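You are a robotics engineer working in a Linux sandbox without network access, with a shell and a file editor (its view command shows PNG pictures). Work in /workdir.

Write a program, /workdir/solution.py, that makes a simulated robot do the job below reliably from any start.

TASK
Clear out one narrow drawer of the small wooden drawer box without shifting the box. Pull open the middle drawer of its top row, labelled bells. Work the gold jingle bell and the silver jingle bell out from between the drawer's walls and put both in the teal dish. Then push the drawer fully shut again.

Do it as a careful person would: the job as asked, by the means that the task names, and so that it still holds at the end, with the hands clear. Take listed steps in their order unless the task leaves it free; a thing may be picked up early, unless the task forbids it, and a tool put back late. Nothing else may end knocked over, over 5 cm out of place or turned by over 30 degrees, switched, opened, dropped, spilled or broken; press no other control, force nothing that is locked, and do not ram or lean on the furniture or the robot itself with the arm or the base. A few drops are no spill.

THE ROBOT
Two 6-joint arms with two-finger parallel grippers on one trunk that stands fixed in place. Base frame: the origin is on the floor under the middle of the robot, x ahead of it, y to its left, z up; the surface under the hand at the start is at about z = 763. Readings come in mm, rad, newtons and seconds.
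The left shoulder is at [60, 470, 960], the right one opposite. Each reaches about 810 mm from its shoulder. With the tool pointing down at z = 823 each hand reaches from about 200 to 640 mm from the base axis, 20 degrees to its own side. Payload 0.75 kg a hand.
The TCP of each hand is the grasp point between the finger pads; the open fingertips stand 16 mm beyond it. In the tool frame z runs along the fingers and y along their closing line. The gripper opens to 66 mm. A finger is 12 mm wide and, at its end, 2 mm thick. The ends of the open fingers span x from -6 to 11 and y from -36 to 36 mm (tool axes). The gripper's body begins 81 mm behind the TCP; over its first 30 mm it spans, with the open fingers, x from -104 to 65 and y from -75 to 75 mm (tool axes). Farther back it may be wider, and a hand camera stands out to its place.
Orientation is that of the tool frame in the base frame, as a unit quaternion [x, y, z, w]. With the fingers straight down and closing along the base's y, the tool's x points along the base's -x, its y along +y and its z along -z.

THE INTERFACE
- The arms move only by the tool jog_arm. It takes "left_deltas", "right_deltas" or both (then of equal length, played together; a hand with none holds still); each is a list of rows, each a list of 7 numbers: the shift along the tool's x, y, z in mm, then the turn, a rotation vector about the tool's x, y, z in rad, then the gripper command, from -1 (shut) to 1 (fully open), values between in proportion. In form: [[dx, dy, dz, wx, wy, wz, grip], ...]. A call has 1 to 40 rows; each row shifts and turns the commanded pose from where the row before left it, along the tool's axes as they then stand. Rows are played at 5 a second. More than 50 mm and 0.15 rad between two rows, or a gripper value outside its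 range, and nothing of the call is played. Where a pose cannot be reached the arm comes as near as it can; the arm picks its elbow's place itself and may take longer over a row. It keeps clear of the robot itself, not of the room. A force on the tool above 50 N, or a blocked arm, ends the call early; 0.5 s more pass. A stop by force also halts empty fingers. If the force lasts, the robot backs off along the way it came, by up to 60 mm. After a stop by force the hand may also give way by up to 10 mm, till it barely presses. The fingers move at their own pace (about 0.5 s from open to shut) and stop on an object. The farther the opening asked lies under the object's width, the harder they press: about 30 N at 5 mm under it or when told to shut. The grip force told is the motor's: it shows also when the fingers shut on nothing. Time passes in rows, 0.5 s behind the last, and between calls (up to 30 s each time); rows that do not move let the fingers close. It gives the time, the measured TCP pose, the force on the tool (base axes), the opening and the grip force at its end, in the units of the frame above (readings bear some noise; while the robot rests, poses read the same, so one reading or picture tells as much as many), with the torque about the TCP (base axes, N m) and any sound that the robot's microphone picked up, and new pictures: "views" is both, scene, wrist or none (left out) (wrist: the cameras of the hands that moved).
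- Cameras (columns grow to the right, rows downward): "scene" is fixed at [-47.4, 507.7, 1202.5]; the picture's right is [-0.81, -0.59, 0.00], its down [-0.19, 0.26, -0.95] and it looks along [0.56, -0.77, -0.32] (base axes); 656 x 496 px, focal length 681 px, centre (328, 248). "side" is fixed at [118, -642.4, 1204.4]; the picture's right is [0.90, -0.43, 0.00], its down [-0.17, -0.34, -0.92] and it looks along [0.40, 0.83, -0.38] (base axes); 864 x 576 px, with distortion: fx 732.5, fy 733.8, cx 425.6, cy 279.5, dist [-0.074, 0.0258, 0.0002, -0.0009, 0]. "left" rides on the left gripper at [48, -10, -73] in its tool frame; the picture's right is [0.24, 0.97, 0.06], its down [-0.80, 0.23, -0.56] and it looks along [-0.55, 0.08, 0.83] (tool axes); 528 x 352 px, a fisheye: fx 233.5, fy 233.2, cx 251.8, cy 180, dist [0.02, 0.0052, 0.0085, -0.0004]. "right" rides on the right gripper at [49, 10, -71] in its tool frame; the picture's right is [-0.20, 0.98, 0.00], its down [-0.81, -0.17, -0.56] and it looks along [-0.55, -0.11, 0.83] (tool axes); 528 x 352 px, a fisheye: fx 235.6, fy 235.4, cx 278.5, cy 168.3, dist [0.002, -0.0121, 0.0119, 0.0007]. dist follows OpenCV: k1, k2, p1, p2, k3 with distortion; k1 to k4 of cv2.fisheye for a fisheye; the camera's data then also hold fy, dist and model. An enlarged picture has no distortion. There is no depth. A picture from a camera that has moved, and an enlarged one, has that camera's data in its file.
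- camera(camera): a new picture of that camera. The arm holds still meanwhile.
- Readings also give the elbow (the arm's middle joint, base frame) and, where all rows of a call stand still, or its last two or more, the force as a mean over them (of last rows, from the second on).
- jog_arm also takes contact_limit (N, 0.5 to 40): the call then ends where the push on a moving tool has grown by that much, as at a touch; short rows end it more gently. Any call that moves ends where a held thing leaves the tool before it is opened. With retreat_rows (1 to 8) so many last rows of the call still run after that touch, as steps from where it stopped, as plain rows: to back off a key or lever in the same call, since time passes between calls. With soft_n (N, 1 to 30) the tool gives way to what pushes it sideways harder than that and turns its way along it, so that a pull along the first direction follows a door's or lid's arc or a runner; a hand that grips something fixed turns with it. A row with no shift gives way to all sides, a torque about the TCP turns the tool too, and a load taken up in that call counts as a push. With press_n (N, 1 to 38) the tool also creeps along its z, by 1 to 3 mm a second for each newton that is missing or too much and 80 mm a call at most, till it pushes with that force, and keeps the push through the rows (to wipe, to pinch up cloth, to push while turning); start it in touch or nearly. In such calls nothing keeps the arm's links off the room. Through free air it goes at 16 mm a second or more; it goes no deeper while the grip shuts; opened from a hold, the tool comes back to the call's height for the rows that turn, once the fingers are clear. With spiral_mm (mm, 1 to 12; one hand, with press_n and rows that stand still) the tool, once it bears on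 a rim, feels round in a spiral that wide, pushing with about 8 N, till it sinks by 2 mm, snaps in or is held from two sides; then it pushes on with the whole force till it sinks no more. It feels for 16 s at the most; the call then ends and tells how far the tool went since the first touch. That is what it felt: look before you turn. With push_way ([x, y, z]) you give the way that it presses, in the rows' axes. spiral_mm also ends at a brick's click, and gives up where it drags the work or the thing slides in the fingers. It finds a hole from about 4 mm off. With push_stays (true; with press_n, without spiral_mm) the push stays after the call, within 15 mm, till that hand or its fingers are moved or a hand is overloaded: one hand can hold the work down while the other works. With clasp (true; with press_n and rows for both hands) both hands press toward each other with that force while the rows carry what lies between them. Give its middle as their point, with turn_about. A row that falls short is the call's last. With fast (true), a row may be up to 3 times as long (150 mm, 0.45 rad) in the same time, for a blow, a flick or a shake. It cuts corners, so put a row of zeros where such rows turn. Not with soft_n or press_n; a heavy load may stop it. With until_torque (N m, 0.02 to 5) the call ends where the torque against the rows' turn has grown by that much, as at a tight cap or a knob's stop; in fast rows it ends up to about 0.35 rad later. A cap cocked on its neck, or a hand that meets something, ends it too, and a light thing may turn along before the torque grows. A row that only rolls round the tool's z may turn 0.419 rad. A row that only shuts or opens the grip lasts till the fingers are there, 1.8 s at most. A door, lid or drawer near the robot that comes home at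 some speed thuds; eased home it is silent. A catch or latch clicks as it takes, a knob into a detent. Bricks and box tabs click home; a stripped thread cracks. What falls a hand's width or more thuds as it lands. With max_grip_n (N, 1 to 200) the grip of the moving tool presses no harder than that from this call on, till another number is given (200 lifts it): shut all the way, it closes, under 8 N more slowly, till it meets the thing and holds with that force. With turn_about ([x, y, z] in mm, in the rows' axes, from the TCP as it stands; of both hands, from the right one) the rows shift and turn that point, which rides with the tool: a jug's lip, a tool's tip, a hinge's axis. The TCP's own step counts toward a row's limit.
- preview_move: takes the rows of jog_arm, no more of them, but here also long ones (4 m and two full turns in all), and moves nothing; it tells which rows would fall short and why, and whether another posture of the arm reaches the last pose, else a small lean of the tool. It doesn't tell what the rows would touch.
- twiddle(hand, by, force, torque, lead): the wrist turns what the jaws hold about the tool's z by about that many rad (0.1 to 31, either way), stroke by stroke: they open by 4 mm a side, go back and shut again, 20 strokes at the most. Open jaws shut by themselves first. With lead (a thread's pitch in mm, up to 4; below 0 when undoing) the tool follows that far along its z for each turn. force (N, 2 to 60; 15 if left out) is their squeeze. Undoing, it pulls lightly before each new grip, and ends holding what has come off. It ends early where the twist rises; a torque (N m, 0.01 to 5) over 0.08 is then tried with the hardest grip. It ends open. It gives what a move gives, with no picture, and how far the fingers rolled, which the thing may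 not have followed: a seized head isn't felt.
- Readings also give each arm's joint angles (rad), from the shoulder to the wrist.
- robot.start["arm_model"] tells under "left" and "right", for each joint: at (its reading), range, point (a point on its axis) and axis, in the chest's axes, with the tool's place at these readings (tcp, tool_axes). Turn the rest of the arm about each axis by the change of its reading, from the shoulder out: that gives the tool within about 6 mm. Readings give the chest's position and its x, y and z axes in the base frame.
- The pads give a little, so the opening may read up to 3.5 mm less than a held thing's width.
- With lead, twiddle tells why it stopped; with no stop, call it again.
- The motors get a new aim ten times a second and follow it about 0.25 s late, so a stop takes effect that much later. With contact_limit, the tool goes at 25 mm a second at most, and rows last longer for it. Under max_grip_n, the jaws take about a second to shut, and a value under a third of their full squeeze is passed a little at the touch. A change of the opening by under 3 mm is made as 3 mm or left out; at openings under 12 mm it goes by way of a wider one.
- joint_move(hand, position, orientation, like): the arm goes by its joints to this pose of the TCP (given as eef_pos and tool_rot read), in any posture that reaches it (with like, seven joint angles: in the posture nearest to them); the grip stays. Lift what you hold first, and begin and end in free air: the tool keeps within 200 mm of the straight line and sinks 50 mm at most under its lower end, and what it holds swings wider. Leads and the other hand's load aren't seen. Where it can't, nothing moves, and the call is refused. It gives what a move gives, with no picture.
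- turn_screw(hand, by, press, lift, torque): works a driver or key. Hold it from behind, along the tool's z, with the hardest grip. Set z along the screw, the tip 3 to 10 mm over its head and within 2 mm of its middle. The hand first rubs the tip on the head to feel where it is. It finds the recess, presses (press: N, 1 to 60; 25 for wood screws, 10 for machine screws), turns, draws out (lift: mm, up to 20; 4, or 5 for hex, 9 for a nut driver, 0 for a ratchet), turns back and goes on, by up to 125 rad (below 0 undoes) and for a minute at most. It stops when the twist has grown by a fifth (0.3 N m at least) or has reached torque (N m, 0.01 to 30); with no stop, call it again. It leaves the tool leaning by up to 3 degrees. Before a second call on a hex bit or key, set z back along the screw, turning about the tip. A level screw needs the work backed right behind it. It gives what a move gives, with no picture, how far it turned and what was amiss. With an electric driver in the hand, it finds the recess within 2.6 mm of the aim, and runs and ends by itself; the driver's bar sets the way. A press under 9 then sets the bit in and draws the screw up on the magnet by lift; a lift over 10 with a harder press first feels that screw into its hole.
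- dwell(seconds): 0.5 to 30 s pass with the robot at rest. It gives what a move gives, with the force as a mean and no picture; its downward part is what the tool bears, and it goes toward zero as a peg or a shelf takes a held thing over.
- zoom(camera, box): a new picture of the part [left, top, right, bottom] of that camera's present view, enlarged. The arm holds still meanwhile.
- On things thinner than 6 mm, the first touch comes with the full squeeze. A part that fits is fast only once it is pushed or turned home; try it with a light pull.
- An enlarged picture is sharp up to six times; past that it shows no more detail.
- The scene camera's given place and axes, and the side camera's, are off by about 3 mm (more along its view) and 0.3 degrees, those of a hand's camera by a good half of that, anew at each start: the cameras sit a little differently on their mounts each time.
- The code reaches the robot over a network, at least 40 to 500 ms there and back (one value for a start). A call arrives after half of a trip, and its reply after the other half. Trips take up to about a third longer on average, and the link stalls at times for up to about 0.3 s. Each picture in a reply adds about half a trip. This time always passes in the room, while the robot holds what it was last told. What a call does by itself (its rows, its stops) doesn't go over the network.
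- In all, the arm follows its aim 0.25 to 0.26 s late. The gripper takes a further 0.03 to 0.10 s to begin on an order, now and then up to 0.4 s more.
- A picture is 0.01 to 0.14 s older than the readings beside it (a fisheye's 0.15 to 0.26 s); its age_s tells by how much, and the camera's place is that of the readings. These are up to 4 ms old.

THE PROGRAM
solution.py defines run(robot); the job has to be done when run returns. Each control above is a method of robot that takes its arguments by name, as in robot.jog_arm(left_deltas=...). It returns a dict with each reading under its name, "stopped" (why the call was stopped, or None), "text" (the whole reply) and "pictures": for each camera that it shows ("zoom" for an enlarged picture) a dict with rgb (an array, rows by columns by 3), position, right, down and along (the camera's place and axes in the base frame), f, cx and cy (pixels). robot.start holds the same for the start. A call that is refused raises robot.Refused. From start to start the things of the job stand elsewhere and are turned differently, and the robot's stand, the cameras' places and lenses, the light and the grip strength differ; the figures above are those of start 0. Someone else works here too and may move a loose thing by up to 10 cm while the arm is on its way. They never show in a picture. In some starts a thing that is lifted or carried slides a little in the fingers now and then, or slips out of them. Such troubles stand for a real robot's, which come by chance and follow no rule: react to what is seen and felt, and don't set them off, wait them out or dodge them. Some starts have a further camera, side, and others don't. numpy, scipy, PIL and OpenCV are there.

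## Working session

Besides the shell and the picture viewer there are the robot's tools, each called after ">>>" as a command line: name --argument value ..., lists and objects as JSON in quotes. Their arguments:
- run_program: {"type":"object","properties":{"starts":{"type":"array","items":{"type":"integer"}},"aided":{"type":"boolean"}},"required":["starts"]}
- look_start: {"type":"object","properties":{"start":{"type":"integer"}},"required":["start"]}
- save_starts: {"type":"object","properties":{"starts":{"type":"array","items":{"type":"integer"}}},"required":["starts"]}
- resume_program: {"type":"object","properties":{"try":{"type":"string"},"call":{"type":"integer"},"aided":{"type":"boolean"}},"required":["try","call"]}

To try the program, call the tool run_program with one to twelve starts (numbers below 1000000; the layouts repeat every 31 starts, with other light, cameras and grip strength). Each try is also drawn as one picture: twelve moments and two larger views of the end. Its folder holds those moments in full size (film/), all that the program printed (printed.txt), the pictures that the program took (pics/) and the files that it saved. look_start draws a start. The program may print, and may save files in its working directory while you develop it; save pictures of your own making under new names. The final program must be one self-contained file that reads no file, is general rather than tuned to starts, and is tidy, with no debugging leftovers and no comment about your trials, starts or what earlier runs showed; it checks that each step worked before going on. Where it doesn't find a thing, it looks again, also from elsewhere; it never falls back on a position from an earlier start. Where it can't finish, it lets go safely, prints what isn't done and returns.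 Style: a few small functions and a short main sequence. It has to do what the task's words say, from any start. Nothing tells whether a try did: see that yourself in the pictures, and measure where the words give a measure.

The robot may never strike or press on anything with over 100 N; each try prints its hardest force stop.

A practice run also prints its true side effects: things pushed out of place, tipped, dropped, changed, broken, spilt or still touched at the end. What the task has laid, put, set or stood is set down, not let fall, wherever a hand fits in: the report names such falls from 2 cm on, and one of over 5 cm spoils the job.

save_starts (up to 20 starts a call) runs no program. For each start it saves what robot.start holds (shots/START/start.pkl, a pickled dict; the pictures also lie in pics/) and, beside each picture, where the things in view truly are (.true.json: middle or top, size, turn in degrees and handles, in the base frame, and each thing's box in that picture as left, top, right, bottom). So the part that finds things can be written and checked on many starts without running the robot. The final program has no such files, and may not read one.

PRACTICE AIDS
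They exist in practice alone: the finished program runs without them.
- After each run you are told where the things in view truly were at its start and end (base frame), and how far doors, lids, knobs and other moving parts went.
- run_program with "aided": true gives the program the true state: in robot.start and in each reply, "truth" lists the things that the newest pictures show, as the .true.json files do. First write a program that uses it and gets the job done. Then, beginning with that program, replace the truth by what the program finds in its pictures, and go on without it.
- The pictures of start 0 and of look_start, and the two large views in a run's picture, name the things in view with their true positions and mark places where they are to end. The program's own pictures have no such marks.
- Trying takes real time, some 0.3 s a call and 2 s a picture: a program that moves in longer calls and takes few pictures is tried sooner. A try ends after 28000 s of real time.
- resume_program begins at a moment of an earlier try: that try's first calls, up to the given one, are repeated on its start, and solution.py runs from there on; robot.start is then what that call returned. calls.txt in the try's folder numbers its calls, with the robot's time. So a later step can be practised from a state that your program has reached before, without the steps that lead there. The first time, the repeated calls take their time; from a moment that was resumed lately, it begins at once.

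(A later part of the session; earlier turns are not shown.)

>>> run_program --starts '[7052,7055,7058,7063,7064,7065,7067,7054,7085,7053,7056,7066]'

```text
start 7052: the program ran to its end; ended at 361 s after 168 calls; force stops 0; side effects: none; picture: runs/041_start7052/film.png
truly, at the start (base frame, mm): bells drawer middle [558.0, 21.0, 835.0], slid to 0.0 (shut 0.0, open 95.0); sorting dish middle [370.0, -92.0, 764.0], turned -140.0 degrees; small drawer box middle [568.0, 21.0, 814.0], turned -89.0 degrees; buttons drawer middle [557.0, 114.0, 835.0], slid to 0.0 (shut 0.0, open 95.0); twine drawer middle [559.0, -72.0, 835.0], slid to 0.0 (shut 0.0, open 95.0); enamel dot backing film middle [496.0, 227.0, 751.0], turned -88.0 degrees; large enamel dot middle [484.0, 255.0, 753.0], turned -88.0 degrees; foam drawer middle [557.0, 114.0, 774.0], slid to 0.0 (shut 0.0, open 95.0); gems drawer middle [558.0, 21.0, 774.0], slid to 0.0 (shut 0.0, open 95.0); spare drawer middle [559.0, -72.0, 774.0], slid to 0.0 (shut 0.0, open 95.0); blue pulpboard tag middle [569.0, 320.0, 751.0], turned -27.0 degrees; cream pulpboard tag middle [568.0, 393.0, 751.0], turned -100.0 degrees
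truly, at the end (base frame, mm): bells drawer middle [558.0, 21.0, 835.0], slid to 0.0 (shut 0.0, open 95.0); jingle bell middle [357.0, -86.0, 764.0], turned -107.0 degrees; sorting dish middle [370.0, -92.0, 764.0], turned -140.0 degrees; jingle bell middle [388.0, -96.0, 764.0], turned 50.0 degrees; small drawer box middle [568.0, 21.0, 814.0], turned -89.0 degrees; large enamel dot middle [472.0, 254.0, 753.0], turned -88.0 degrees; large enamel dot middle [484.0, 255.0, 753.0], turned -88.0 degrees; enamel dot backing film middle [496.0, 227.0, 751.0], turned -88.0 degrees; cocoa card middle [581.0, -431.0, 758.0], turned -87.0 degrees; cream pulpboard tag middle [568.0, 393.0, 751.0], turned -100.0 degrees; blue pulpboard tag middle [569.0, 320.0, 751.0], turned -27.0 degrees
truly, parts that move: bells drawer slides from 0 (shut) to 95 (open) mm: 0 at the start, 0 to 95 on the way, 0 at the end; buttons drawer slides from 0 (shut) to 95 (open) mm: 0 at the start, 0 to 0 on the way, 0 at the end; twine drawer slides from 0 (shut) to 95 (open) mm: 0 at the start, 0 to 0 on the way, 0 at the end; foam drawer slides from 0 (shut) to 95 (open) mm: 0 at the start, 0 to 0 on the way, 0 at the end; gems drawer slides from 0 (shut) to 95 (open) mm: 0 at the start, 0 to 0 on the way, 0 at the end; spare drawer slides from 0 (shut) to 95 (open) mm: 0 at the start, 0 to 0 on the way, 0 at the end; pull tab slides from 0 (shut) to 12 (open) mm: 0 at the start, 0 to 0 on the way, 0 at the end; stamp press lid turns from 0 (shut) to 186 (open) degrees: -1.2 at the start, -1.2 to -1.2 on the way, -1.2 at the end

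start 7055: the program ran to its end; ended at 361 s after 183 calls; force stops 0; side effects: none; picture: runs/041_start7055/film.png
truly, at the start (base frame, mm): bells drawer middle [583.0, 62.0, 854.0], slid to 0.0 (shut 0.0, open 95.0); sorting dish middle [412.0, -82.0, 782.0], turned -153.0 degrees; small drawer box middle [593.0, 62.0, 833.0], turned -90.0 degrees; twine drawer middle [584.0, -31.0, 854.0], slid to 0.0 (shut 0.0, open 95.0); spare drawer middle [584.0, -31.0, 793.0], slid to 0.0 (shut 0.0, open 95.0); buttons drawer middle [582.0, 156.0, 854.0], slid to 0.0 (shut 0.0, open 95.0); gems drawer middle [583.0, 62.0, 793.0], slid to 0.0 (shut 0.0, open 95.0); large enamel dot middle [492.0, 300.0, 772.0], turned -82.0 degrees; large enamel dot middle [503.0, 302.0, 772.0], turned -82.0 degrees; enamel dot backing film middle [518.0, 276.0, 770.0], turned -82.0 degrees; large enamel dot middle [515.0, 303.0, 772.0], turned -82.0 degrees; foam drawer middle [582.0, 156.0, 793.0], slid to 0.0 (shut 0.0, open 95.0); large enamel dot middle [526.0, 305.0, 772.0], turned -82.0 degrees; blue pulpboard tag middle [558.0, 348.0, 770.0], turned -95.0 degrees; ink pad lid middle [691.0, -234.0, 782.0], turned -73.0 degrees; cocoa card middle [606.0, -390.0, 777.0], turned -87.0 degrees
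truly, at the end (base frame, mm): bells drawer middle [583.0, 62.0, 854.0], slid to 0.0 (shut 0.0, open 95.0); jingle bell middle [403.0, -87.0, 782.0], turned 115.0 degrees; sorting dish middle [412.0, -82.0, 782.0], turned -153.0 degrees; jingle bell middle [423.0, -91.0, 782.0], turned -68.0 degrees; small drawer box middle [592.0, 62.0, 833.0], turned -89.0 degrees; cream pulpboard tag middle [512.0, 452.0, 770.0], turned -68.0 degrees; large enamel dot middle [492.0, 300.0, 772.0], turned -82.0 degrees; large enamel dot middle [503.0, 302.0, 772.0], turned -82.0 degrees; large enamel dot middle [515.0, 303.0, 772.0], turned -82.0 degrees; large enamel dot middle [526.0, 305.0, 772.0], turned -82.0 degrees; enamel dot backing film middle [518.0, 276.0, 770.0], turned -82.0 degrees; blue pulpboard tag middle [558.0, 348.0, 770.0], turned -95.0 degrees; cocoa card middle [606.0, -390.0, 777.0], turned -87.0 degrees; clear stamp block middle [616.0, -537.0, 782.0], turned -89.0 degrees; pull tab middle [630.0, -466.0, 777.0], slid to 0.0 (shut 0.0, open 12.0); buttons drawer middle [582.0, 155.0, 854.0], slid to 0.0 (shut 0.0, open 95.0)
truly, parts that move: bells drawer slides from 0 (shut) to 95 (open) mm: 0 at the start, 0 to 95 on the way, 0 at the end; twine drawer slides from 0 (shut) to 95 (open) mm: 0 at the start, 0 to 0 on the way, 0 at the end; spare drawer slides from 0 (shut) to 95 (open) mm: 0 at the start, 0 to 0 on the way, 0 at the end; buttons drawer slides from 0 (shut) to 95 (open) mm: 0 at the start, 0 to 0 on the way, 0 at the end; gems drawer slides from 0 (shut) to 95 (open) mm: 0 at the start, 0 to 0 on the way, 0 at the end; foam drawer slides from 0 (shut) to 95 (open) mm: 0 at the start, 0 to 0 on the way, 0 at the end; pull tab slides from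 0 (shut) to 12 (open) mm: 0 at the start, 0 to 0 on the way, 0 at the end; press crank turns from 0 (shut) to 1080 (open) degrees: 0 at the start, 0 to 0 on the way, 0 at the end

start 7058: the program ran to its end; ended at 455 s after 195 calls; force stops 0; side effects: none; picture: runs/041_start7058/film.png
truly, at the start (base frame, mm): bells drawer middle [622.0, 42.0, 845.0], slid to 0.0 (shut 0.0, open 95.0); sorting dish middle [445.0, -61.0, 773.0], turned 55.0 degrees; small drawer box middle [632.0, 41.0, 824.0], turned -94.0 degrees; twine drawer middle [617.0, -51.0, 845.0], slid to 0.0 (shut 0.0, open 95.0); spare drawer middle [617.0, -51.0, 784.0], slid to 0.0 (shut 0.0, open 95.0); gems drawer middle [622.0, 42.0, 784.0], slid to 0.0 (shut 0.0, open 95.0); small enamel dot middle [545.0, 235.0, 763.0], turned -89.0 degrees; small enamel dot middle [545.0, 244.0, 763.0], turned -89.0 degrees; buttons drawer middle [628.0, 135.0, 845.0], slid to 0.0 (shut 0.0, open 95.0); small enamel dot middle [557.0, 235.0, 763.0], turned -89.0 degrees; small enamel dot middle [568.0, 236.0, 763.0], turned -89.0 degrees; enamel dot backing film middle [567.0, 264.0, 761.0], turned -89.0 degrees; foam drawer middle [628.0, 135.0, 784.0], slid to 0.0 (shut 0.0, open 95.0); ink pad lid middle [710.0, -261.0, 773.0], turned -77.0 degrees; cocoa card middle [613.0, -411.0, 768.0], turned -91.0 degrees; blue pulpboard tag middle [634.0, 347.0, 761.0], turned -96.0 degrees
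truly, at the end (base frame, mm): bells drawer middle [621.0, 40.0, 845.0], slid to 0.7 (shut 0.0, open 95.0); jingle bell middle [458.0, -62.0, 775.0], turned 95.0 degrees; sorting dish middle [445.0, -61.0, 773.0], turned 55.0 degrees; jingle bell middle [439.0, -73.0, 774.0], turned 156.0 degrees; small drawer box middle [631.0, 40.0, 824.0], turned -93.0 degrees; large enamel dot middle [544.0, 291.0, 763.0], turned -89.0 degrees; large enamel dot middle [556.0, 291.0, 763.0], turned -89.0 degrees; large enamel dot middle [567.0, 292.0, 763.0], turned -89.0 degrees; small enamel dot middle [545.0, 244.0, 763.0], turned -89.0 degrees; large enamel dot middle [579.0, 292.0, 763.0], turned -89.0 degrees; small enamel dot middle [545.0, 235.0, 763.0], turned -89.0 degrees; enamel dot backing film middle [567.0, 264.0, 761.0], turned -89.0 degrees; cocoa card middle [613.0, -411.0, 768.0], turned -91.0 degrees; small enamel dot middle [557.0, 235.0, 763.0], turned -89.0 degrees; small enamel dot middle [568.0, 236.0, 763.0], turned -89.0 degrees
truly, parts that move: bells drawer slides from 0 (shut) to 95 (open) mm: 0 at the start, 0 to 94.6 on the way, 0.7 at the end; twine drawer slides from 0 (shut) to 95 (open) mm: 0 at the start, 0 to 0 on the way, 0 at the end; spare drawer slides from 0 (shut) to 95 (open) mm: 0 at the start, 0 to 0 on the way, 0 at the end; gems drawer slides from 0 (shut) to 95 (open) mm: 0 at the start, 0 to 0.1 on the way, 0.1 at the end; buttons drawer slides from 0 (shut) to 95 (open) mm: 0 at the start, 0 to 0.7 on the way, 0.7 at the end; foam drawer slides from 0 (shut) to 95 (open) mm: 0 at the start, 0 to 0.7 on the way, 0.7 at the end; press crank turns from 0 (shut) to 1080 (open) degrees: 0 at the start, 0 to 0 on the way, 0 at the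 end; stamp press lid turns from 0 (shut) to 186 (open) degrees: -1.2 at the start, -1.2 to -1.2 on the way, -1.2 at the end

start 7063: the program ran to its end; ended at 373 s after 174 calls; force stops 0; side effects: none; picture: runs/041_start7063/film.png
truly, at the start (base frame, mm): bells drawer middle [634.0, -18.0, 846.0], slid to 0.0 (shut 0.0, open 95.0); sorting dish middle [464.0, -176.0, 775.0], turned 116.0 degrees; small drawer box middle [644.0, -18.0, 825.0], turned -93.0 degrees; twine drawer middle [629.0, -111.0, 846.0], slid to 0.0 (shut 0.0, open 95.0); spare drawer middle [629.0, -111.0, 785.0], slid to 0.0 (shut 0.0, open 95.0); gems drawer middle [634.0, -18.0, 785.0], slid to 0.0 (shut 0.0, open 95.0); buttons drawer middle [639.0, 75.0, 846.0], slid to 0.0 (shut 0.0, open 95.0); small enamel dot middle [582.0, 187.0, 763.0], turned -120.0 degrees; small enamel dot middle [586.0, 195.0, 763.0], turned -120.0 degrees; small enamel dot middle [592.0, 181.0, 763.0], turned -120.0 degrees
truly, at the end (base frame, mm): bells drawer middle [634.0, -18.0, 846.0], slid to 0.0 (shut 0.0, open 95.0); jingle bell middle [458.0, -162.0, 774.0], turned 142.0 degrees; sorting dish middle [464.0, -176.0, 775.0], turned 116.0 degrees; jingle bell middle [468.0, -188.0, 774.0], turned 98.0 degrees; small drawer box middle [644.0, -18.0, 825.0], turned -93.0 degrees; cocoa card middle [629.0, -471.0, 769.0], turned -91.0 degrees
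truly, parts that move: bells drawer slides from 0 (shut) to 95 (open) mm: 0 at the start, 0 to 95 on the way, 0 at the end; twine drawer slides from 0 (shut) to 95 (open) mm: 0 at the start, 0 to 0 on the way, 0 at the end; spare drawer slides from 0 (shut) to 95 (open) mm: 0 at the start, 0 to 0 on the way, 0 at the end; gems drawer slides from 0 (shut) to 95 (open) mm: 0 at the start, 0 to 0 on the way, 0 at the end; buttons drawer slides from 0 (shut) to 95 (open) mm: 0 at the start, 0 to 0 on the way, 0 at the end; foam drawer slides from 0 (shut) to 95 (open) mm: 0 at the start, 0 to 0 on the way, 0 at the end; pull tab slides from 0 (shut) to 12 (open) mm: 0 at the start, 0 to 0 on the way, 0 at the end; stamp press lid turns from 0 (shut) to 186 (open) degrees: -1.2 at the start, -1.2 to -1.2 on the way, -1.2 at the end

start 7064: the program ran to its end; ended at 442 s after 189 calls; force stops 0; side effects: none; picture: runs/041_start7064/film.png
truly, at the start (base frame, mm): bells drawer middle [524.0, 43.0, 840.0], slid to 0.0 (shut 0.0, open 95.0); sorting dish middle [372.0, -149.0, 769.0], turned 76.0 degrees; small drawer box middle [534.0, 44.0, 819.0], turned -89.0 degrees; buttons drawer middle [522.0, 137.0, 840.0], slid to 0.0 (shut 0.0, open 95.0); foam drawer middle [522.0, 137.0, 779.0], slid to 0.0 (shut 0.0, open 95.0); enamel dot backing film middle [532.0, 246.0, 756.0], turned -75.0 degrees; gems drawer middle [524.0, 43.0, 779.0], slid to 0.0 (shut 0.0, open 95.0); blue pulpboard tag middle [516.0, 347.0, 756.0], turned -45.0 degrees; cream pulpboard tag middle [437.0, 399.0, 756.0], turned -86.0 degrees; twine drawer middle [527.0, -50.0, 840.0], slid to 0.0 (shut 0.0, open 95.0); spare drawer middle [527.0, -50.0, 779.0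], slid to 0.0 (shut 0.0, open 95.0); press crank middle [767.0, 262.0, 888.0], turned to 0.0 degrees (shut 0.0, open 1080.0)
truly, at the end (base frame, mm): bells drawer middle [524.0, 43.0, 840.0], slid to 0.1 (shut 0.0, open 95.0); jingle bell middle [360.0, -145.0, 768.0], turned -156.0 degrees; sorting dish middle [373.0, -149.0, 769.0], turned 76.0 degrees; jingle bell middle [373.0, -163.0, 768.0], turned 64.0 degrees; small drawer box middle [534.0, 43.0, 819.0], turned -89.0 degrees; cream pulpboard tag middle [437.0, 399.0, 756.0], turned -86.0 degrees; blue pulpboard tag middle [516.0, 347.0, 756.0], turned -45.0 degrees; cocoa card middle [555.0, -408.0, 763.0], turned -87.0 degrees; pull tab middle [580.0, -484.0, 763.0], slid to 0.0 (shut 0.0, open 12.0); clear stamp block middle [568.0, -555.0, 769.0], turned -88.0 degrees; enamel dot backing film middle [532.0, 246.0, 756.0], turned -75.0 degrees; buttons drawer middle [522.0, 136.0, 840.0], slid to 0.0 (shut 0.0, open 95.0)
truly, parts that move: bells drawer slides from 0 (shut) to 95 (open) mm: 0 at the start, 0 to 93.9 on the way, 0.1 at the end; buttons drawer slides from 0 (shut) to 95 (open) mm: 0 at the start, 0 to 0 on the way, 0 at the end; foam drawer slides from 0 (shut) to 95 (open) mm: 0 at the start, 0 to 0 on the way, 0 at the end; gems drawer slides from 0 (shut) to 95 (open) mm: 0 at the start, 0 to 0 on the way, 0 at the end; twine drawer slides from 0 (shut) to 95 (open) mm: 0 at the start, 0 to 0 on the way, 0 at the end; spare drawer slides from 0 (shut) to 95 (open) mm: 0 at the start, 0 to 0 on the way, 0 at the end; press crank turns from 0 (shut) to 1080 (open) degrees: 0 at the start, 0 to 0 on the way, 0 at the end; pull tab slides from 0 (shut) to 12 (open) mm: 0 at the start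, 0 to 0 on the way, 0 at the end

start 7065: the program ran to its end; ended at 393 s after 191 calls; force stops 0; side effects: none; picture: runs/041_start7065/film.png
truly, at the start (base frame, mm): bells drawer middle [499.0, 47.0, 842.0], slid to 0.0 (shut 0.0, open 95.0); sorting dish middle [368.0, -78.0, 771.0], turned 7.0 degrees; small drawer box middle [509.0, 47.0, 822.0], turned -91.0 degrees; twine spool middle [476.0, -29.0, 846.0], turned -91.0 degrees; twine drawer middle [499.0, -46.0, 842.0], slid to 0.0 (shut 0.0, open 95.0); buttons drawer middle [500.0, 140.0, 842.0], slid to 0.0 (shut 0.0, open 95.0); spare drawer middle [499.0, -46.0, 781.0], slid to 0.0 (shut 0.0, open 95.0); gems drawer middle [499.0, 47.0, 781.0], slid to 0.0 (shut 0.0, open 95.0); foam drawer middle [500.0, 140.0, 781.0], slid to 0.0 (shut 0.0, open 95.0); enamel dot backing film middle [503.0, 258.0, 758.0], turned -111.0 degrees; blue pulpboard tag middle [560.0, 339.0, 758.0], turned -84.0 degrees; cream pulpboard tag middle [537.0, 397.0, 758.0], turned -64.0 degrees; ink pad lid middle [646.0, -261.0, 770.0], turned -74.0 degrees
truly, at the end (base frame, mm): bells drawer middle [499.0, 46.0, 842.0], slid to 0.0 (shut 0.0, open 95.0); jingle bell middle [360.0, -66.0, 770.0], turned 91.0 degrees; sorting dish middle [368.0, -78.0, 771.0], turned 7.0 degrees; jingle bell middle [367.0, -85.0, 771.0], turned 95.0 degrees; small drawer box middle [509.0, 46.0, 822.0], turned -90.0 degrees; cream pulpboard tag middle [537.0, 397.0, 758.0], turned -64.0 degrees; enamel dot backing film middle [503.0, 258.0, 758.0], turned -111.0 degrees; cocoa card middle [557.0, -416.0, 766.0], turned -88.0 degrees; blue pulpboard tag middle [560.0, 339.0, 758.0], turned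 -84.0 degrees; buttons drawer middle [500.0, 139.0, 842.0], slid to 0.0 (shut 0.0, open 95.0); pull tab middle [580.0, -493.0, 765.0], slid to 0.0 (shut 0.0, open 12.0); clear stamp block middle [566.0, -563.0, 771.0], turned -90.0 degrees; foam drawer middle [500.0, 139.0, 781.0], slid to 0.0 (shut 0.0, open 95.0)
truly, parts that move: bells drawer slides from 0 (shut) to 95 (open) mm: 0 at the start, 0 to 93.2 on the way, 0 at the end; twine drawer slides from 0 (shut) to 95 (open) mm: 0 at the start, 0 to 0 on the way, 0 at the end; buttons drawer slides from 0 (shut) to 95 (open) mm: 0 at the start, 0 to 0 on the way, 0 at the end; spare drawer slides from 0 (shut) to 95 (open) mm: 0 at the start, 0 to 0 on the way, 0 at the end; gems drawer slides from 0 (shut) to 95 (open) mm: 0 at the start, 0 to 0 on the way, 0 at the end; foam drawer slides from 0 (shut) to 95 (open) mm: 0 at the start, 0 to 0 on the way, 0 at the end; pull tab slides from 0 (shut) to 12 (open) mm: 0 at the start, 0 to 0 on the way, 0 at the end; stamp press lid turns from 0 (shut) to 186 (open) degrees: -1.2 at the start, -1.2 to -1.2 on the way, -1.2 at the end

start 7067: the program ran to its end; ended at 362 s after 171 calls; force stops 0; side effects: none; picture: runs/041_start7067/film.png
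truly, at the start (base frame, mm): bells drawer middle [592.0, 2.0, 850.0], slid to 0.0 (shut 0.0, open 95.0); sorting dish middle [418.0, -149.0, 778.0], turned 94.0 degrees; small drawer box middle [602.0, 3.0, 830.0], turned -87.0 degrees; buttons drawer middle [586.0, 95.0, 850.0], slid to 0.0 (shut 0.0, open 95.0); foam drawer middle [586.0, 95.0, 789.0], slid to 0.0 (shut 0.0, open 95.0); enamel dot backing film middle [563.0, 213.0, 766.0], turned -61.0 degrees; gems drawer middle [592.0, 2.0, 789.0], slid to 0.0 (shut 0.0, open 95.0); twine drawer middle [598.0, -91.0, 850.0], slid to 0.0 (shut 0.0, open 95.0); spare drawer middle [598.0, -91.0, 789.0], slid to 0.0 (shut 0.0, open 95.0); blue pulpboard tag middle [571.0, 308.0, 767.0], turned -32.0 degrees; cream pulpboard tag middle [567.0, 380.0, 767.0], turned -82.0 degrees
truly, at the end (base frame, mm): bells drawer middle [592.0, 2.0, 850.0], slid to 0.0 (shut 0.0, open 95.0); jingle bell middle [432.0, -149.0, 779.0], turned -155.0 degrees; sorting dish middle [418.0, -149.0, 778.0], turned 94.0 degrees; jingle bell middle [404.0, -150.0, 779.0], turned 89.0 degrees; small drawer box middle [602.0, 3.0, 830.0], turned -86.0 degrees; cream pulpboard tag middle [567.0, 380.0, 767.0], turned -82.0 degrees; large enamel dot middle [529.0, 226.0, 768.0], turned -61.0 degrees; blue pulpboard tag middle [571.0, 308.0, 767.0], turned -32.0 degrees; large enamel dot middle [539.0, 232.0, 768.0], turned -61.0 degrees; large enamel dot middle [550.0, 237.0, 768.0], turned -61.0 degrees; cocoa card middle [638.0, -448.0, 774.0], turned -85.0 degrees; enamel dot backing film middle [563.0, 213.0, 766.0], turned -61.0 degrees
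truly, parts that move: bells drawer slides from 0 (shut) to 95 (open) mm: 0 at the start, 0 to 95 on the way, 0 at the end; buttons drawer slides from 0 (shut) to 95 (open) mm: 0 at the start, 0 to 0 on the way, 0 at the end; foam drawer slides from 0 (shut) to 95 (open) mm: 0 at the start, 0 to 0 on the way, 0 at the end; gems drawer slides from 0 (shut) to 95 (open) mm: 0 at the start, 0 to 0 on the way, 0 at the end; twine drawer slides from 0 (shut) to 95 (open) mm: 0 at the start, 0 to 0 on the way, 0 at the end; spare drawer slides from 0 (shut) to 95 (open) mm: 0 at the start, 0 to 0 on the way, 0 at the end; stamp press lid turns from 0 (shut) to 186 (open) degrees: -1.2 at the start, -1.2 to -1.2 on the way, -1.2 at the end; press crank turns from 0 (shut) to 1080 (open) degrees: 0 at the start, 0 to 0 on the way, 0 at the end

start 7054: the program ran to its end; ended at 269 s after 155 calls; force stops 0; side effects: none; picture: runs/041_start7054/film.png
truly, at the start (base frame, mm): bells drawer middle [550.0, 794.0, 844.0], slid to 0.0 (shut 0.0, open 95.0); sorting dish middle [407.0, 598.0, 772.0], turned 1.0 degrees; small drawer box middle [559.0, 795.0, 824.0], turned -84.0 degrees; front of the card base middle [420.0, -192.0, 760.0], turned to -0.0 degrees (shut 0.0, open 178.0); folded red card base middle [420.0, -192.0, 760.0], turned -84.0 degrees; blank pulpboard tag middle [599.0, -31.0, 760.0], turned -80.0 degrees; small enamel dot middle [444.0, 967.0, 762.0], turned -33.0 degrees; buttons drawer middle [539.0, 886.0, 844.0], slid to 0.0 (shut 0.0, open 95.0); enamel dot backing film middle [447.0, 992.0, 760.0], turned -33.0 degrees; small enamel dot middle [470.0, 991.0, 762.0], turned -33.0 degrees; twine drawer middle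 [560.0, 701.0, 844.0], slid to 0.0 (shut 0.0, open 95.0); foam drawer middle [539.0, 886.0, 783.0], slid to 0.0 (shut 0.0, open 95.0); gems drawer middle [550.0, 794.0, 783.0], slid to 0.0 (shut 0.0, open 95.0); kraft pulpboard tag middle [636.0, -97.0, 760.0], turned -98.0 degrees; clear stamp block middle [644.0, 202.0, 773.0], turned -83.0 degrees; tag with a heart outline middle [614.0, -170.0, 760.0], turned -82.0 degrees
truly, at the end (base frame, mm): bells drawer middle [551.0, 795.0, 844.0], slid to 0.0 (shut 0.0, open 95.0); jingle bell middle [402.0, 587.0, 772.0], turned -10.0 degrees; sorting dish middle [407.0, 598.0, 772.0], turned 1.0 degrees; jingle bell middle [409.0, 611.0, 772.0], turned -165.0 degrees; small drawer box middle [561.0, 796.0, 824.0], turned -84.0 degrees; front of the card base middle [420.0, -192.0, 760.0], turned to -0.0 degrees (shut 0.0, open 178.0); folded red card base middle [420.0, -192.0, 760.0], turned -84.0 degrees; cocoa card middle [619.0, 346.0, 768.0], turned -82.0 degrees; twine spool middle [537.0, 717.0, 848.0], turned -84.0 degrees
truly, parts that move: bells drawer slides from 0 (shut) to 95 (open) mm: 0 at the start, 0 to 93.1 on the way, 0 at the end; front of the card base turns from 0 (shut) to 178 (open) degrees: -0 at the start, -0 to -0 on the way, -0 at the end; buttons drawer slides from 0 (shut) to 95 (open) mm: 0 at the start, 0 to 0 on the way, 0 at the end; twine drawer slides from 0 (shut) to 95 (open) mm: 0 at the start, 0 to 0 on the way, 0 at the end; foam drawer slides from 0 (shut) to 95 (open) mm: 0 at the start, 0 to 0 on the way, 0 at the end; gems drawer slides from 0 (shut) to 95 (open) mm: 0 at the start, 0 to 0 on the way, 0 at the end; pull tab slides from 0 (shut) to 12 (open) mm: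 0 at the start, 0 to 0 on the way, 0 at the end; spare drawer slides from 0 (shut) to 95 (open) mm: 0 at the start, 0 to 0 on the way, 0 at the end

start 7085: the program ran to its end; ended at 323 s after 156 calls; force stops 0; side effects: none; picture: runs/041_start7085/film.png
truly, at the start (base frame, mm): bells drawer middle [550.0, 793.0, 844.0], slid to 0.0 (shut 0.0, open 95.0); sorting dish middle [407.0, 597.0, 772.0], turned 1.0 degrees; small drawer box middle [560.0, 795.0, 824.0], turned -84.0 degrees; front of the card base middle [420.0, -192.0, 760.0], turned to -0.0 degrees (shut 0.0, open 178.0); folded red card base middle [420.0, -192.0, 760.0], turned -84.0 degrees; cocoa card middle [619.0, 346.0, 768.0], turned -82.0 degrees; blank pulpboard tag middle [599.0, -31.0, 760.0], turned -80.0 degrees; twine drawer middle [560.0, 701.0, 844.0], slid to 0.0 (shut 0.0, open 95.0)
truly, at the end (base frame, mm): bells drawer middle [550.0, 793.0, 844.0], slid to 0.0 (shut 0.0, open 95.0); jingle bell middle [417.0, 589.0, 772.0], turned 65.0 degrees; sorting dish middle [407.0, 597.0, 772.0], turned 1.0 degrees; jingle bell middle [398.0, 609.0, 772.0], turned -108.0 degrees; small drawer box middle [560.0, 795.0, 824.0], turned -84.0 degrees; front of the card base middle [420.0, -192.0, 760.0], turned to -0.0 degrees (shut 0.0, open 178.0); folded red card base middle [420.0, -192.0, 760.0], turned -84.0 degrees; twine spool middle [536.0, 715.0, 848.0], turned -84.0 degrees; cocoa card middle [619.0, 346.0, 768.0], turned -82.0 degrees; twine drawer middle [560.0, 701.0, 844.0], slid to 0.0 (shut 0.0, open 95.0)
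truly, parts that move: bells drawer slides from 0 (shut) to 95 (open) mm: 0 at the start, 0 to 93.8 on the way, 0 at the end; front of the card base turns from 0 (shut) to 178 (open) degrees: -0 at the start, -0 to -0 on the way, -0 at the end; twine drawer slides from 0 (shut) to 95 (open) mm: 0 at the start, 0 to 0 on the way, 0 at the end; pull tab slides from 0 (shut) to 12 (open) mm: 0 at the start, 0 to 0 on the way, 0 at the end; spare drawer slides from 0 (shut) to 95 (open) mm: 0 at the start, 0 to 0 on the way, 0 at the end; gems drawer slides from 0 (shut) to 95 (open) mm: 0 at the start, 0 to 0 on the way, 0 at the end; buttons drawer slides from 0 (shut) to 95 (open) mm: 0 at the start, 0 to 0 on the way, 0 at the end; foam drawer slides from 0 (shut) to 95 (open) mm: 0 at the start, 0 to 0 on the way, 0 at the end

start 7053: the program ran to its end; ended at 412 s after 211 calls; force stops 0; side effects: none; picture: runs/041_start7053/film.png
truly, at the start (base frame, mm): bells drawer middle [551.0, -2.0, 835.0], slid to 0.0 (shut 0.0, open 95.0); sorting dish middle [361.0, -135.0, 764.0], turned -8.0 degrees; small drawer box middle [560.0, -2.0, 814.0], turned -93.0 degrees; buttons drawer middle [555.0, 91.0, 835.0], slid to 0.0 (shut 0.0, open 95.0); twine drawer middle [546.0, -95.0, 835.0], slid to 0.0 (shut 0.0, open 95.0); foam drawer middle [555.0, 91.0, 774.0], slid to 0.0 (shut 0.0, open 95.0); enamel dot backing film middle [516.0, 212.0, 751.0], turned -133.0 degrees; gems drawer middle [551.0, -2.0, 774.0], slid to 0.0 (shut 0.0, open 95.0); spare drawer middle [546.0, -95.0, 774.0], slid to 0.0 (shut 0.0, open 95.0); cream pulpboard tag middle [486.0, 353.0, 751.0], turned -123.0 degrees; blue pulpboard tag middle [557.0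, 296.0, 751.0], turned -141.0 degrees; ink pad lid middle [642.0, -304.0, 763.0], turned -76.0 degrees; cocoa card middle [546.0, -455.0, 758.0], turned -91.0 degrees
truly, at the end (base frame, mm): bells drawer middle [551.0, -2.0, 835.0], slid to 0.0 (shut 0.0, open 95.0); jingle bell middle [352.0, -131.0, 764.0], turned -37.0 degrees; sorting dish middle [361.0, -135.0, 764.0], turned -8.0 degrees; jingle bell middle [373.0, -143.0, 764.0], turned 161.0 degrees; small drawer box middle [560.0, -2.0, 814.0], turned -93.0 degrees; cream pulpboard tag middle [486.0, 353.0, 751.0], turned -123.0 degrees; cocoa card middle [546.0, -455.0, 758.0], turned -91.0 degrees; pull tab middle [566.0, -532.0, 758.0], slid to -0.0 (shut 0.0, open 12.0); clear stamp block middle [548.0, -602.0, 764.0], turned -92.0 degrees; small enamel dot middle [481.0, 207.0, 753.0], turned -133.0 degrees; small enamel dot middle [487.0, 214.0, 753.0], turned -133.0 degrees; large enamel dot middle [519.0, 248.0, 753.0], turned -133.0 degrees; blue pulpboard tag middle [557.0, 296.0, 751.0], turned -141.0 degrees; large enamel dot middle [528.0, 240.0, 753.0], turned -133.0 degrees; enamel dot backing film middle [516.0, 212.0, 751.0], turned -133.0 degrees; large enamel dot middle [536.0, 232.0, 753.0], turned -133.0 degrees
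truly, parts that move: bells drawer slides from 0 (shut) to 95 (open) mm: 0 at the start, 0 to 95 on the way, 0 at the end; buttons drawer slides from 0 (shut) to 95 (open) mm: 0 at the start, 0 to 0 on the way, 0 at the end; twine drawer slides from 0 (shut) to 95 (open) mm: 0 at the start, 0 to 0 on the way, 0 at the end; foam drawer slides from 0 (shut) to 95 (open) mm: 0 at the start, 0 to 0 on the way, 0 at the end; gems drawer slides from 0 (shut) to 95 (open) mm: 0 at the start, 0 to 0 on the way, 0 at the end; spare drawer slides from 0 (shut) to 95 (open) mm: 0 at the start, 0 to 0 on the way, 0 at the end; pull tab slides from 0 (shut) to 12 (open) mm: -0 at the start, -0 to -0 on the way, -0 at the end; press crank turns from 0 (shut) to 1080 (open) degrees: 0 at the start, 0 to 0 on the way, 0 at the end

start 7056: the program ran to its end; ended at 435 s after 206 calls; force stops 0; side effects: none; picture: runs/041_start7056/film.png
truly, at the start (base frame, mm): bells drawer middle [565.0, 70.0, 842.0], slid to 0.0 (shut 0.0, open 95.0); sorting dish middle [378.0, -54.0, 771.0], turned 105.0 degrees; small drawer box middle [575.0, 70.0, 821.0], turned -88.0 degrees; buttons drawer middle [562.0, 163.0, 842.0], slid to 0.0 (shut 0.0, open 95.0); twine drawer middle [569.0, -23.0, 842.0], slid to 0.0 (shut 0.0, open 95.0); enamel dot backing film middle [473.0, 280.0, 758.0], turned -107.0 degrees; large enamel dot middle [460.0, 314.0, 760.0], turned -107.0 degrees; foam drawer middle [562.0, 163.0, 781.0], slid to 0.0 (shut 0.0, open 95.0); large enamel dot middle [471.0, 310.0, 760.0], turned -107.0 degrees; spare drawer middle [569.0, -23.0, 781.0], slid to 0.0 (shut 0.0, open 95.0); large enamel dot middle [482.0, 307.0, 760.0], turned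 -107.0 degrees; large enamel dot middle [493.0, 304.0, 760.0], turned -107.0 degrees; gems drawer middle [565.0, 70.0, 781.0], slid to 0.0 (shut 0.0, open 95.0); ink pad lid middle [682.0, -223.0, 770.0], turned -71.0 degrees; cocoa card middle [600.0, -381.0, 765.0], turned -86.0 degrees; blue pulpboard tag middle [580.0, 371.0, 758.0], turned -67.0 degrees
truly, at the end (base frame, mm): bells drawer middle [564.0, 69.0, 842.0], slid to 0.6 (shut 0.0, open 95.0); jingle bell middle [363.0, -36.0, 771.0], turned 39.0 degrees; sorting dish middle [378.0, -54.0, 771.0], turned 105.0 degrees; jingle bell middle [393.0, -58.0, 771.0], turned -8.0 degrees; small drawer box middle [574.0, 70.0, 821.0], turned -88.0 degrees; large enamel dot middle [460.0, 314.0, 760.0], turned -107.0 degrees; small enamel dot middle [457.0, 303.0, 760.0], turned -107.0 degrees; small enamel dot middle [454.0, 294.0, 760.0], turned -107.0 degrees; small enamel dot middle [452.0, 286.0, 760.0], turned -107.0 degrees; small enamel dot middle [449.0, 277.0, 760.0], turned -107.0 degrees; large enamel dot middle [471.0, 310.0, 760.0], turned -107.0 degrees; small enamel dot middle [446.0, 269.0, 760.0], turned -107.0 degrees; small enamel dot middle [468.0, 300.0, 760.0], turned -107.0 degrees; small enamel dot middle [465.0, 291.0, 760.0], turned -107.0 degrees; small enamel dot middle [444.0, 260.0, 760.0], turned -107.0 degrees; small enamel dot middle [463.0, 282.0, 760.0], turned -107.0 degrees
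truly, parts that move: bells drawer slides from 0 (shut) to 95 (open) mm: 0 at the start, 0 to 94.6 on the way, 0.6 at the end; buttons drawer slides from 0 (shut) to 95 (open) mm: 0 at the start, 0 to 0 on the way, 0 at the end; twine drawer slides from 0 (shut) to 95 (open) mm: 0 at the start, 0 to 0 on the way, 0 at the end; foam drawer slides from 0 (shut) to 95 (open) mm: 0 at the start, 0 to 0 on the way, 0 at the end; spare drawer slides from 0 (shut) to 95 (open) mm: 0 at the start, 0 to 0 on the way, 0 at the end; gems drawer slides from 0 (shut) to 95 (open) mm: 0 at the start, 0 to 0 on the way, 0 at the end; stamp press lid turns from 0 (shut) to 186 (open) degrees: -1.2 at the start, -1.2 to -1.2 on the way, -1.2 at the end; pull tab slides from 0 (shut) to 12 (open) mm: 0 at the start, 0 to 0 on the way, 0 at the end

start 7066: the program ran to its end; ended at 508 s after 228 calls; force stops 0; side effects: none; picture: runs/041_start7066/film.png
truly, at the start (base frame, mm): bells drawer middle [639.0, 73.0, 848.0], slid to 0.0 (shut 0.0, open 95.0); sorting dish middle [442.0, -96.0, 777.0], turned -100.0 degrees; small drawer box middle [648.0, 72.0, 827.0], turned -96.0 degrees; buttons drawer middle [649.0, 166.0, 848.0], slid to 0.0 (shut 0.0, open 95.0); enamel dot backing film middle [609.0, 322.0, 764.0], turned -87.0 degrees; twine drawer middle [628.0, -20.0, 848.0], slid to 0.0 (shut 0.0, open 95.0); foam drawer middle [649.0, 166.0, 787.0], slid to 0.0 (shut 0.0, open 95.0); gems drawer middle [639.0, 73.0, 787.0], slid to 0.0 (shut 0.0, open 95.0)
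truly, at the end (base frame, mm): bells drawer middle [661.0, 67.0, 848.0], slid to 0.6 (shut 0.0, open 95.0); jingle bell middle [427.0, -97.0, 777.0], turned 100.0 degrees; sorting dish middle [442.0, -95.0, 777.0], turned -100.0 degrees; jingle bell middle [451.0, -105.0, 777.0], turned -169.0 degrees; small drawer box middle [671.0, 65.0, 827.0], turned -100.0 degrees; large enamel dot middle [585.0, 349.0, 766.0], turned -87.0 degrees; small enamel dot middle [586.0, 338.0, 765.0], turned -87.0 degrees; small enamel dot middle [587.0, 329.0, 765.0], turned -87.0 degrees; small enamel dot middle [587.0, 320.0, 765.0], turned -87.0 degrees; large enamel dot middle [597.0, 349.0, 766.0], turned -87.0 degrees; small enamel dot middle [588.0, 311.0, 765.0], turned -87.0 degrees; small enamel dot middle [598.0, 338.0, 765.0], turned -87.0 degrees; small enamel dot middle [588.0, 302.0, 765.0], turned -87.0 degrees; small enamel dot middle [598.0, 329.0, 765.0], turned -87.0 degrees; cocoa card middle [606.0, -379.0, 771.0], turned -94.0 degrees; small enamel dot middle [599.0, 320.0, 765.0], turned -87.0 degrees
truly, parts that move: bells drawer slides from 0 (shut) to 95 (open) mm: 0 at the start, 0 to 88.7 on the way, 0.6 at the end; buttons drawer slides from 0 (shut) to 95 (open) mm: 0 at the start, 0 to 0 on the way, 0 at the end; twine drawer slides from 0 (shut) to 95 (open) mm: 0 at the start, 0 to 0 on the way, 0 at the end; foam drawer slides from 0 (shut) to 95 (open) mm: 0 at the start, 0 to 0 on the way, 0 at the end; gems drawer slides from 0 (shut) to 95 (open) mm: 0 at the start, 0 to 0 on the way, 0 at the end; pull tab slides from 0 (shut) to 12 (open) mm: -0 at the start, -0 to -0 on the way, -0 at the end; spare drawer slides from 0 (shut) to 95 (open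) mm: 0 at the start, 0 to 0 on the way, 0 at the end; stamp press lid turns from 0 (shut) to 186 (open) degrees: -1.2 at the start, -1.2 to -1.2 on the way, -1.2 at the end
```

```bash
cd /workdir
cat dev/wrap.py; cat dev/full.py; cat lg.sh an.sh; cat final.sh
```

```text
import pickle, contextlib, traceback
np.set_printoptions(suppress=True,precision=1,linewidth=250)
class Log:
    def __init__(s, robot):
        s.r=robot; s.log=[('start',{},robot.start)]; s.start=robot.start; s.Refused=robot.Refused
    def __getattr__(s,n):
        def f(**k):
            out=getattr(s.r,n)(**k); s.log.append((n,k,out))
            for key in out:
                if 'sound' in key or 'hear' in key: print('SOUND',key,out[key])
            return out
        return f
    def note(s,**k): s.log[-1][1].update(k)
def truth(r): return {x['name']:x for x in r.get('truth',[])}
def true_box(r):
    t=truth(r); a=t['bells drawer']['axis']
    R=Rotation.from_euler('z',np.arctan2(-a[1],-a[0])).as_matrix()
    return pose(R,np.array(t['bells drawer']['handles'][0])+R@[15+t['bells drawer']['now'],0,0])
def rep(robot):
    r=robot.log[-1][2]
    if 'truth' not in r: return
    B=inv(true_box(robot.start))
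    print('   TRUTH #%d'%(len(robot.log)-1),*[f"{x['name'][:4]} {apply(B,x['centre'])} {x.get('now',x.get('tilt'))}" for x in r['truth'] if 'bell' in x['name'] or 'box' in x['name'] or 'dish' in x['name']])
job=run
def run(robot):
    robot=Log(robot)
    with open('out.txt','w') as f, contextlib.redirect_stdout(f):
        try: main(robot)
        except Exception: traceback.print_exc(file=f)
    pickle.dump(robot.log,open('log.pkl','wb'))
def main(robot):
    job(robot)
#!/bin/bash
grep -vE '^  (move|sight|dish|label)' runs/$1/out.txt | sed -E 's/sort \[[^]]*\] [0-9]+ //; s/\[[^]]*, 0\.[23][0-9]?\] ?//g; s/ +/ /g' | awk '{k=$0; sub(/#[0-9]+/,"",k); if(k!=p)print; p=k}' | cut -c1-200
#!/bin/bash
for d in runs/$1*; do echo "== $d"; grep -E '## grasp|STOP|SOUND|Not done|Traceback|Error|grip 0 ' $d/out.txt | sed -E 's/ +/ /g; s/## grasp//; s/ grip 0 ([0-9.]+) [0-9.]+/g\1/' | tr '\n' ';' | cut -c1-900; echo; done
#!/bin/bash
cd /workdir; cat src/*.py | grep -v '#DEV$' > solution.py; python -c "import ast;ast.parse(open('solution.py').read())"; wc -l solution.py
```

View /workdir/runs/041_start7066/film.png

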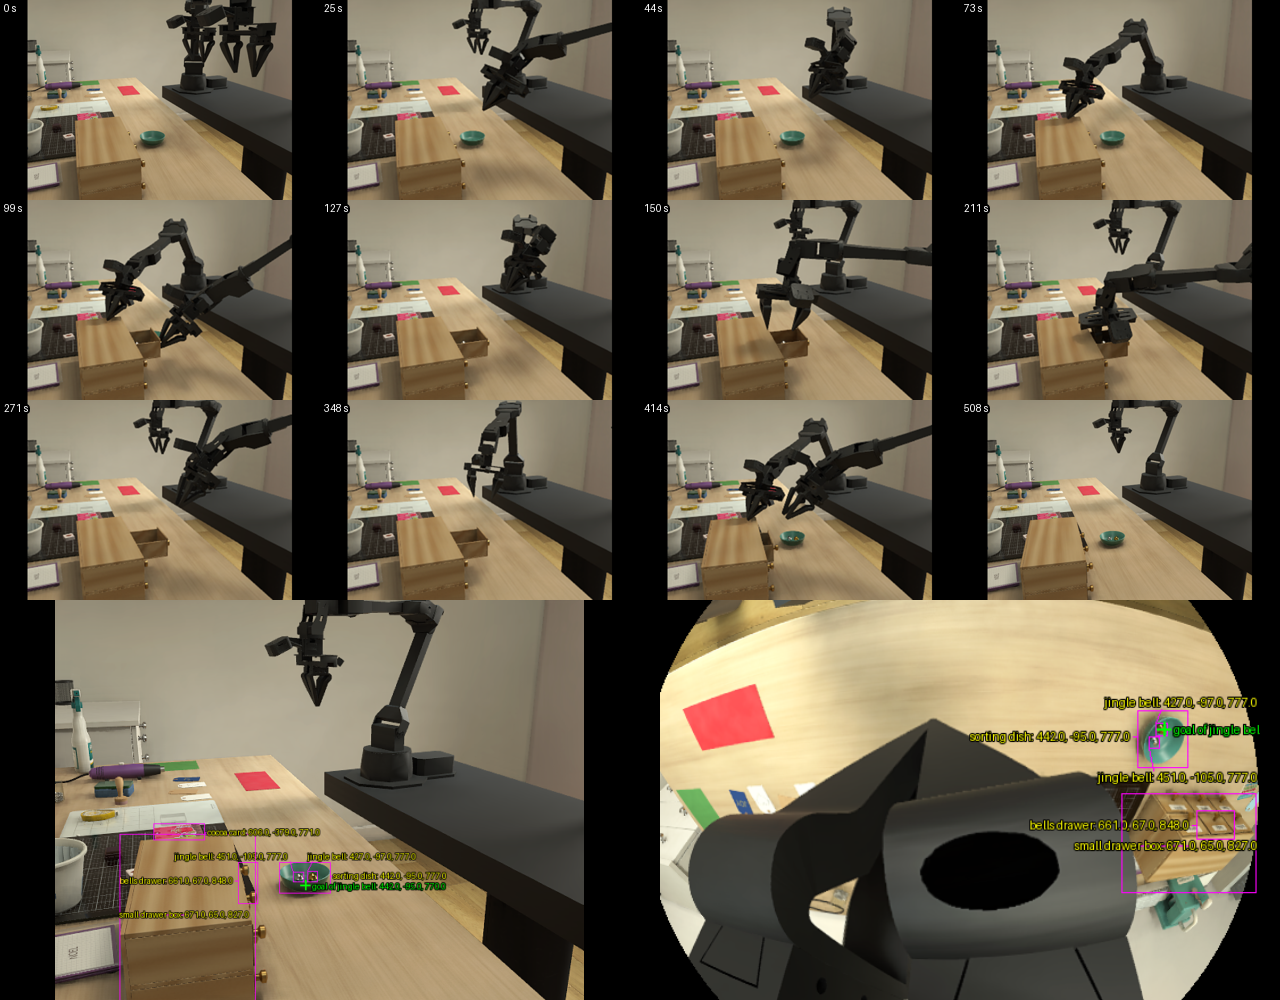

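```bash
cd /workdir && cat src/f_drawer.py | grep -n 'DEV' ; grep -n DEV src/d_arm.py; ./build.sh full
```

```text
14:                print('  find', agreeing, (camera @ box)[:3, 3])  #DEV
109:            print('  leg lag %.1f crept %.1f drag %.1f' % (lag, crept, self.drag)); rep(hand.robot)  #DEV
112:        rep(hand.robot)  #DEV
124:            rep(hand.robot)  #DEV
129:        rep(hand.robot)  #DEV
137:            rep(self.hands[0].robot)  #DEV
139:                rep(self.hands[0].robot)  #DEV
141:            rep(self.hands[0].robot)  #DEV
88:        self.surprise = surprise  #DEV
161:                print('STOP', self.reply["stopped"][:90])  #DEV
166:                print('STOP', [line for line in self.reply["text"].split('\n') if "out of reach" in line])  #DEV
198:        print('  move', self.side[0], (inv(box) @ goal)[:3, 3], 'err', (self.tool() - inv(box) @ goal)[:3, 3], 'F', self.reading('ft_force'), 'gap', self.reading('finger_gap'), 't', self.reply['t'], '#', len(self.robot.log) - 1)  #DEV
199:        self.robot.note(goal=inv(box) @ goal, tool=self.tool(), way=way, q=last, lead=lead, reached=reached, first=first, step=step)  #DEV
210:        arrived = self.play(stages(self.aim, aim, 4) + [aim])  #DEV
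211:        print('  move', self.side[0], touch[:3, 3], 'err', (self.tool() - touch)[:3, 3], 'F', self.reading('ft_force'), 'gap', self.reading('finger_gap'), 't', self.reply['t'], '#', len(self.robot.log) - 1)  #DEV
212:        return arrived  #DEV
239:        print('  grip', gap, self.reading('finger_gap'), self.reading('grasp_force'))  #DEV
244:        self.robot.note(cam=self.camera(), tool=self.tool(), gap=self.reading('finger_gap'))  #DEV
254:        self.robot.note(cam=self.camera(), tool=self.tool(), gap=self.reading('finger_gap'))  #DEV
268:        before = self.tool()  #DEV
275:        print('  sight', agreeing, taken, 'chi %.0f' % getattr(self.fit, 'surprise', 0), 'jump', (self.tool() - before)[:3, 3], 'box', self.fit.state[:3], 'zeros', self.fit.state[4:10] * 1000, 'mount', self.fit.state[10:13])  #DEV
276:        self.robot.note(cam=self.camera(), tool=self.tool(), seen=box, agreeing=agreeing)  #DEV
```

>>> run_program --starts '[7066]' --aided true

```text
start 7066: the program ran to its end; ended at 394 s after 187 calls; force stops 0; side effects: none; picture: runs/042_start7066/film.png
truly, at the start (base frame, mm): bells drawer middle [639.0, 73.0, 848.0], slid to 0.0 (shut 0.0, open 95.0); sorting dish middle [442.0, -96.0, 777.0], turned -100.0 degrees; small drawer box middle [648.0, 72.0, 827.0], turned -96.0 degrees; buttons drawer middle [649.0, 166.0, 848.0], slid to 0.0 (shut 0.0, open 95.0); enamel dot backing film middle [609.0, 322.0, 764.0], turned -87.0 degrees; twine drawer middle [628.0, -20.0, 848.0], slid to 0.0 (shut 0.0, open 95.0); foam drawer middle [649.0, 166.0, 787.0], slid to 0.0 (shut 0.0, open 95.0); gems drawer middle [639.0, 73.0, 787.0], slid to 0.0 (shut 0.0, open 95.0)
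truly, at the end (base frame, mm): bells drawer middle [608.0, 85.0, 848.0], slid to 0.5 (shut 0.0, open 95.0); sorting dish middle [442.0, -96.0, 777.0], turned -100.0 degrees; small drawer box middle [619.0, 84.0, 827.0], turned -93.0 degrees; large enamel dot middle [585.0, 349.0, 766.0], turned -87.0 degrees; large enamel dot middle [597.0, 349.0, 766.0], turned -87.0 degrees; cocoa card middle [606.0, -379.0, 771.0], turned -94.0 degrees; clear stamp block middle [599.0, -525.0, 776.0], turned -96.0 degrees; enamel dot backing film middle [609.0, 322.0, 764.0], turned -87.0 degrees; pull tab middle [621.0, -457.0, 771.0], slid to -0.0 (shut 0.0, open 12.0)
truly, parts that move: bells drawer slides from 0 (shut) to 95 (open) mm: 0 at the start, 0 to 46 on the way, 0.5 at the end; buttons drawer slides from 0 (shut) to 95 (open) mm: 0 at the start, 0 to 0 on the way, 0 at the end; twine drawer slides from 0 (shut) to 95 (open) mm: 0 at the start, 0 to 0 on the way, 0 at the end; foam drawer slides from 0 (shut) to 95 (open) mm: 0 at the start, 0 to 0 on the way, 0 at the end; gems drawer slides from 0 (shut) to 95 (open) mm: 0 at the start, 0 to 0 on the way, 0 at the end; pull tab slides from 0 (shut) to 12 (open) mm: -0 at the start, -0 to -0 on the way, -0 at the end; spare drawer slides from 0 (shut) to 95 (open) mm: 0 at the start, 0 to 0 on the way, 0 at the end; stamp press lid turns from 0 (shut) to 186 (open) degrees: -1.2 at the start, -1.2 to -1.2 on the way, -1.2 at the end
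```

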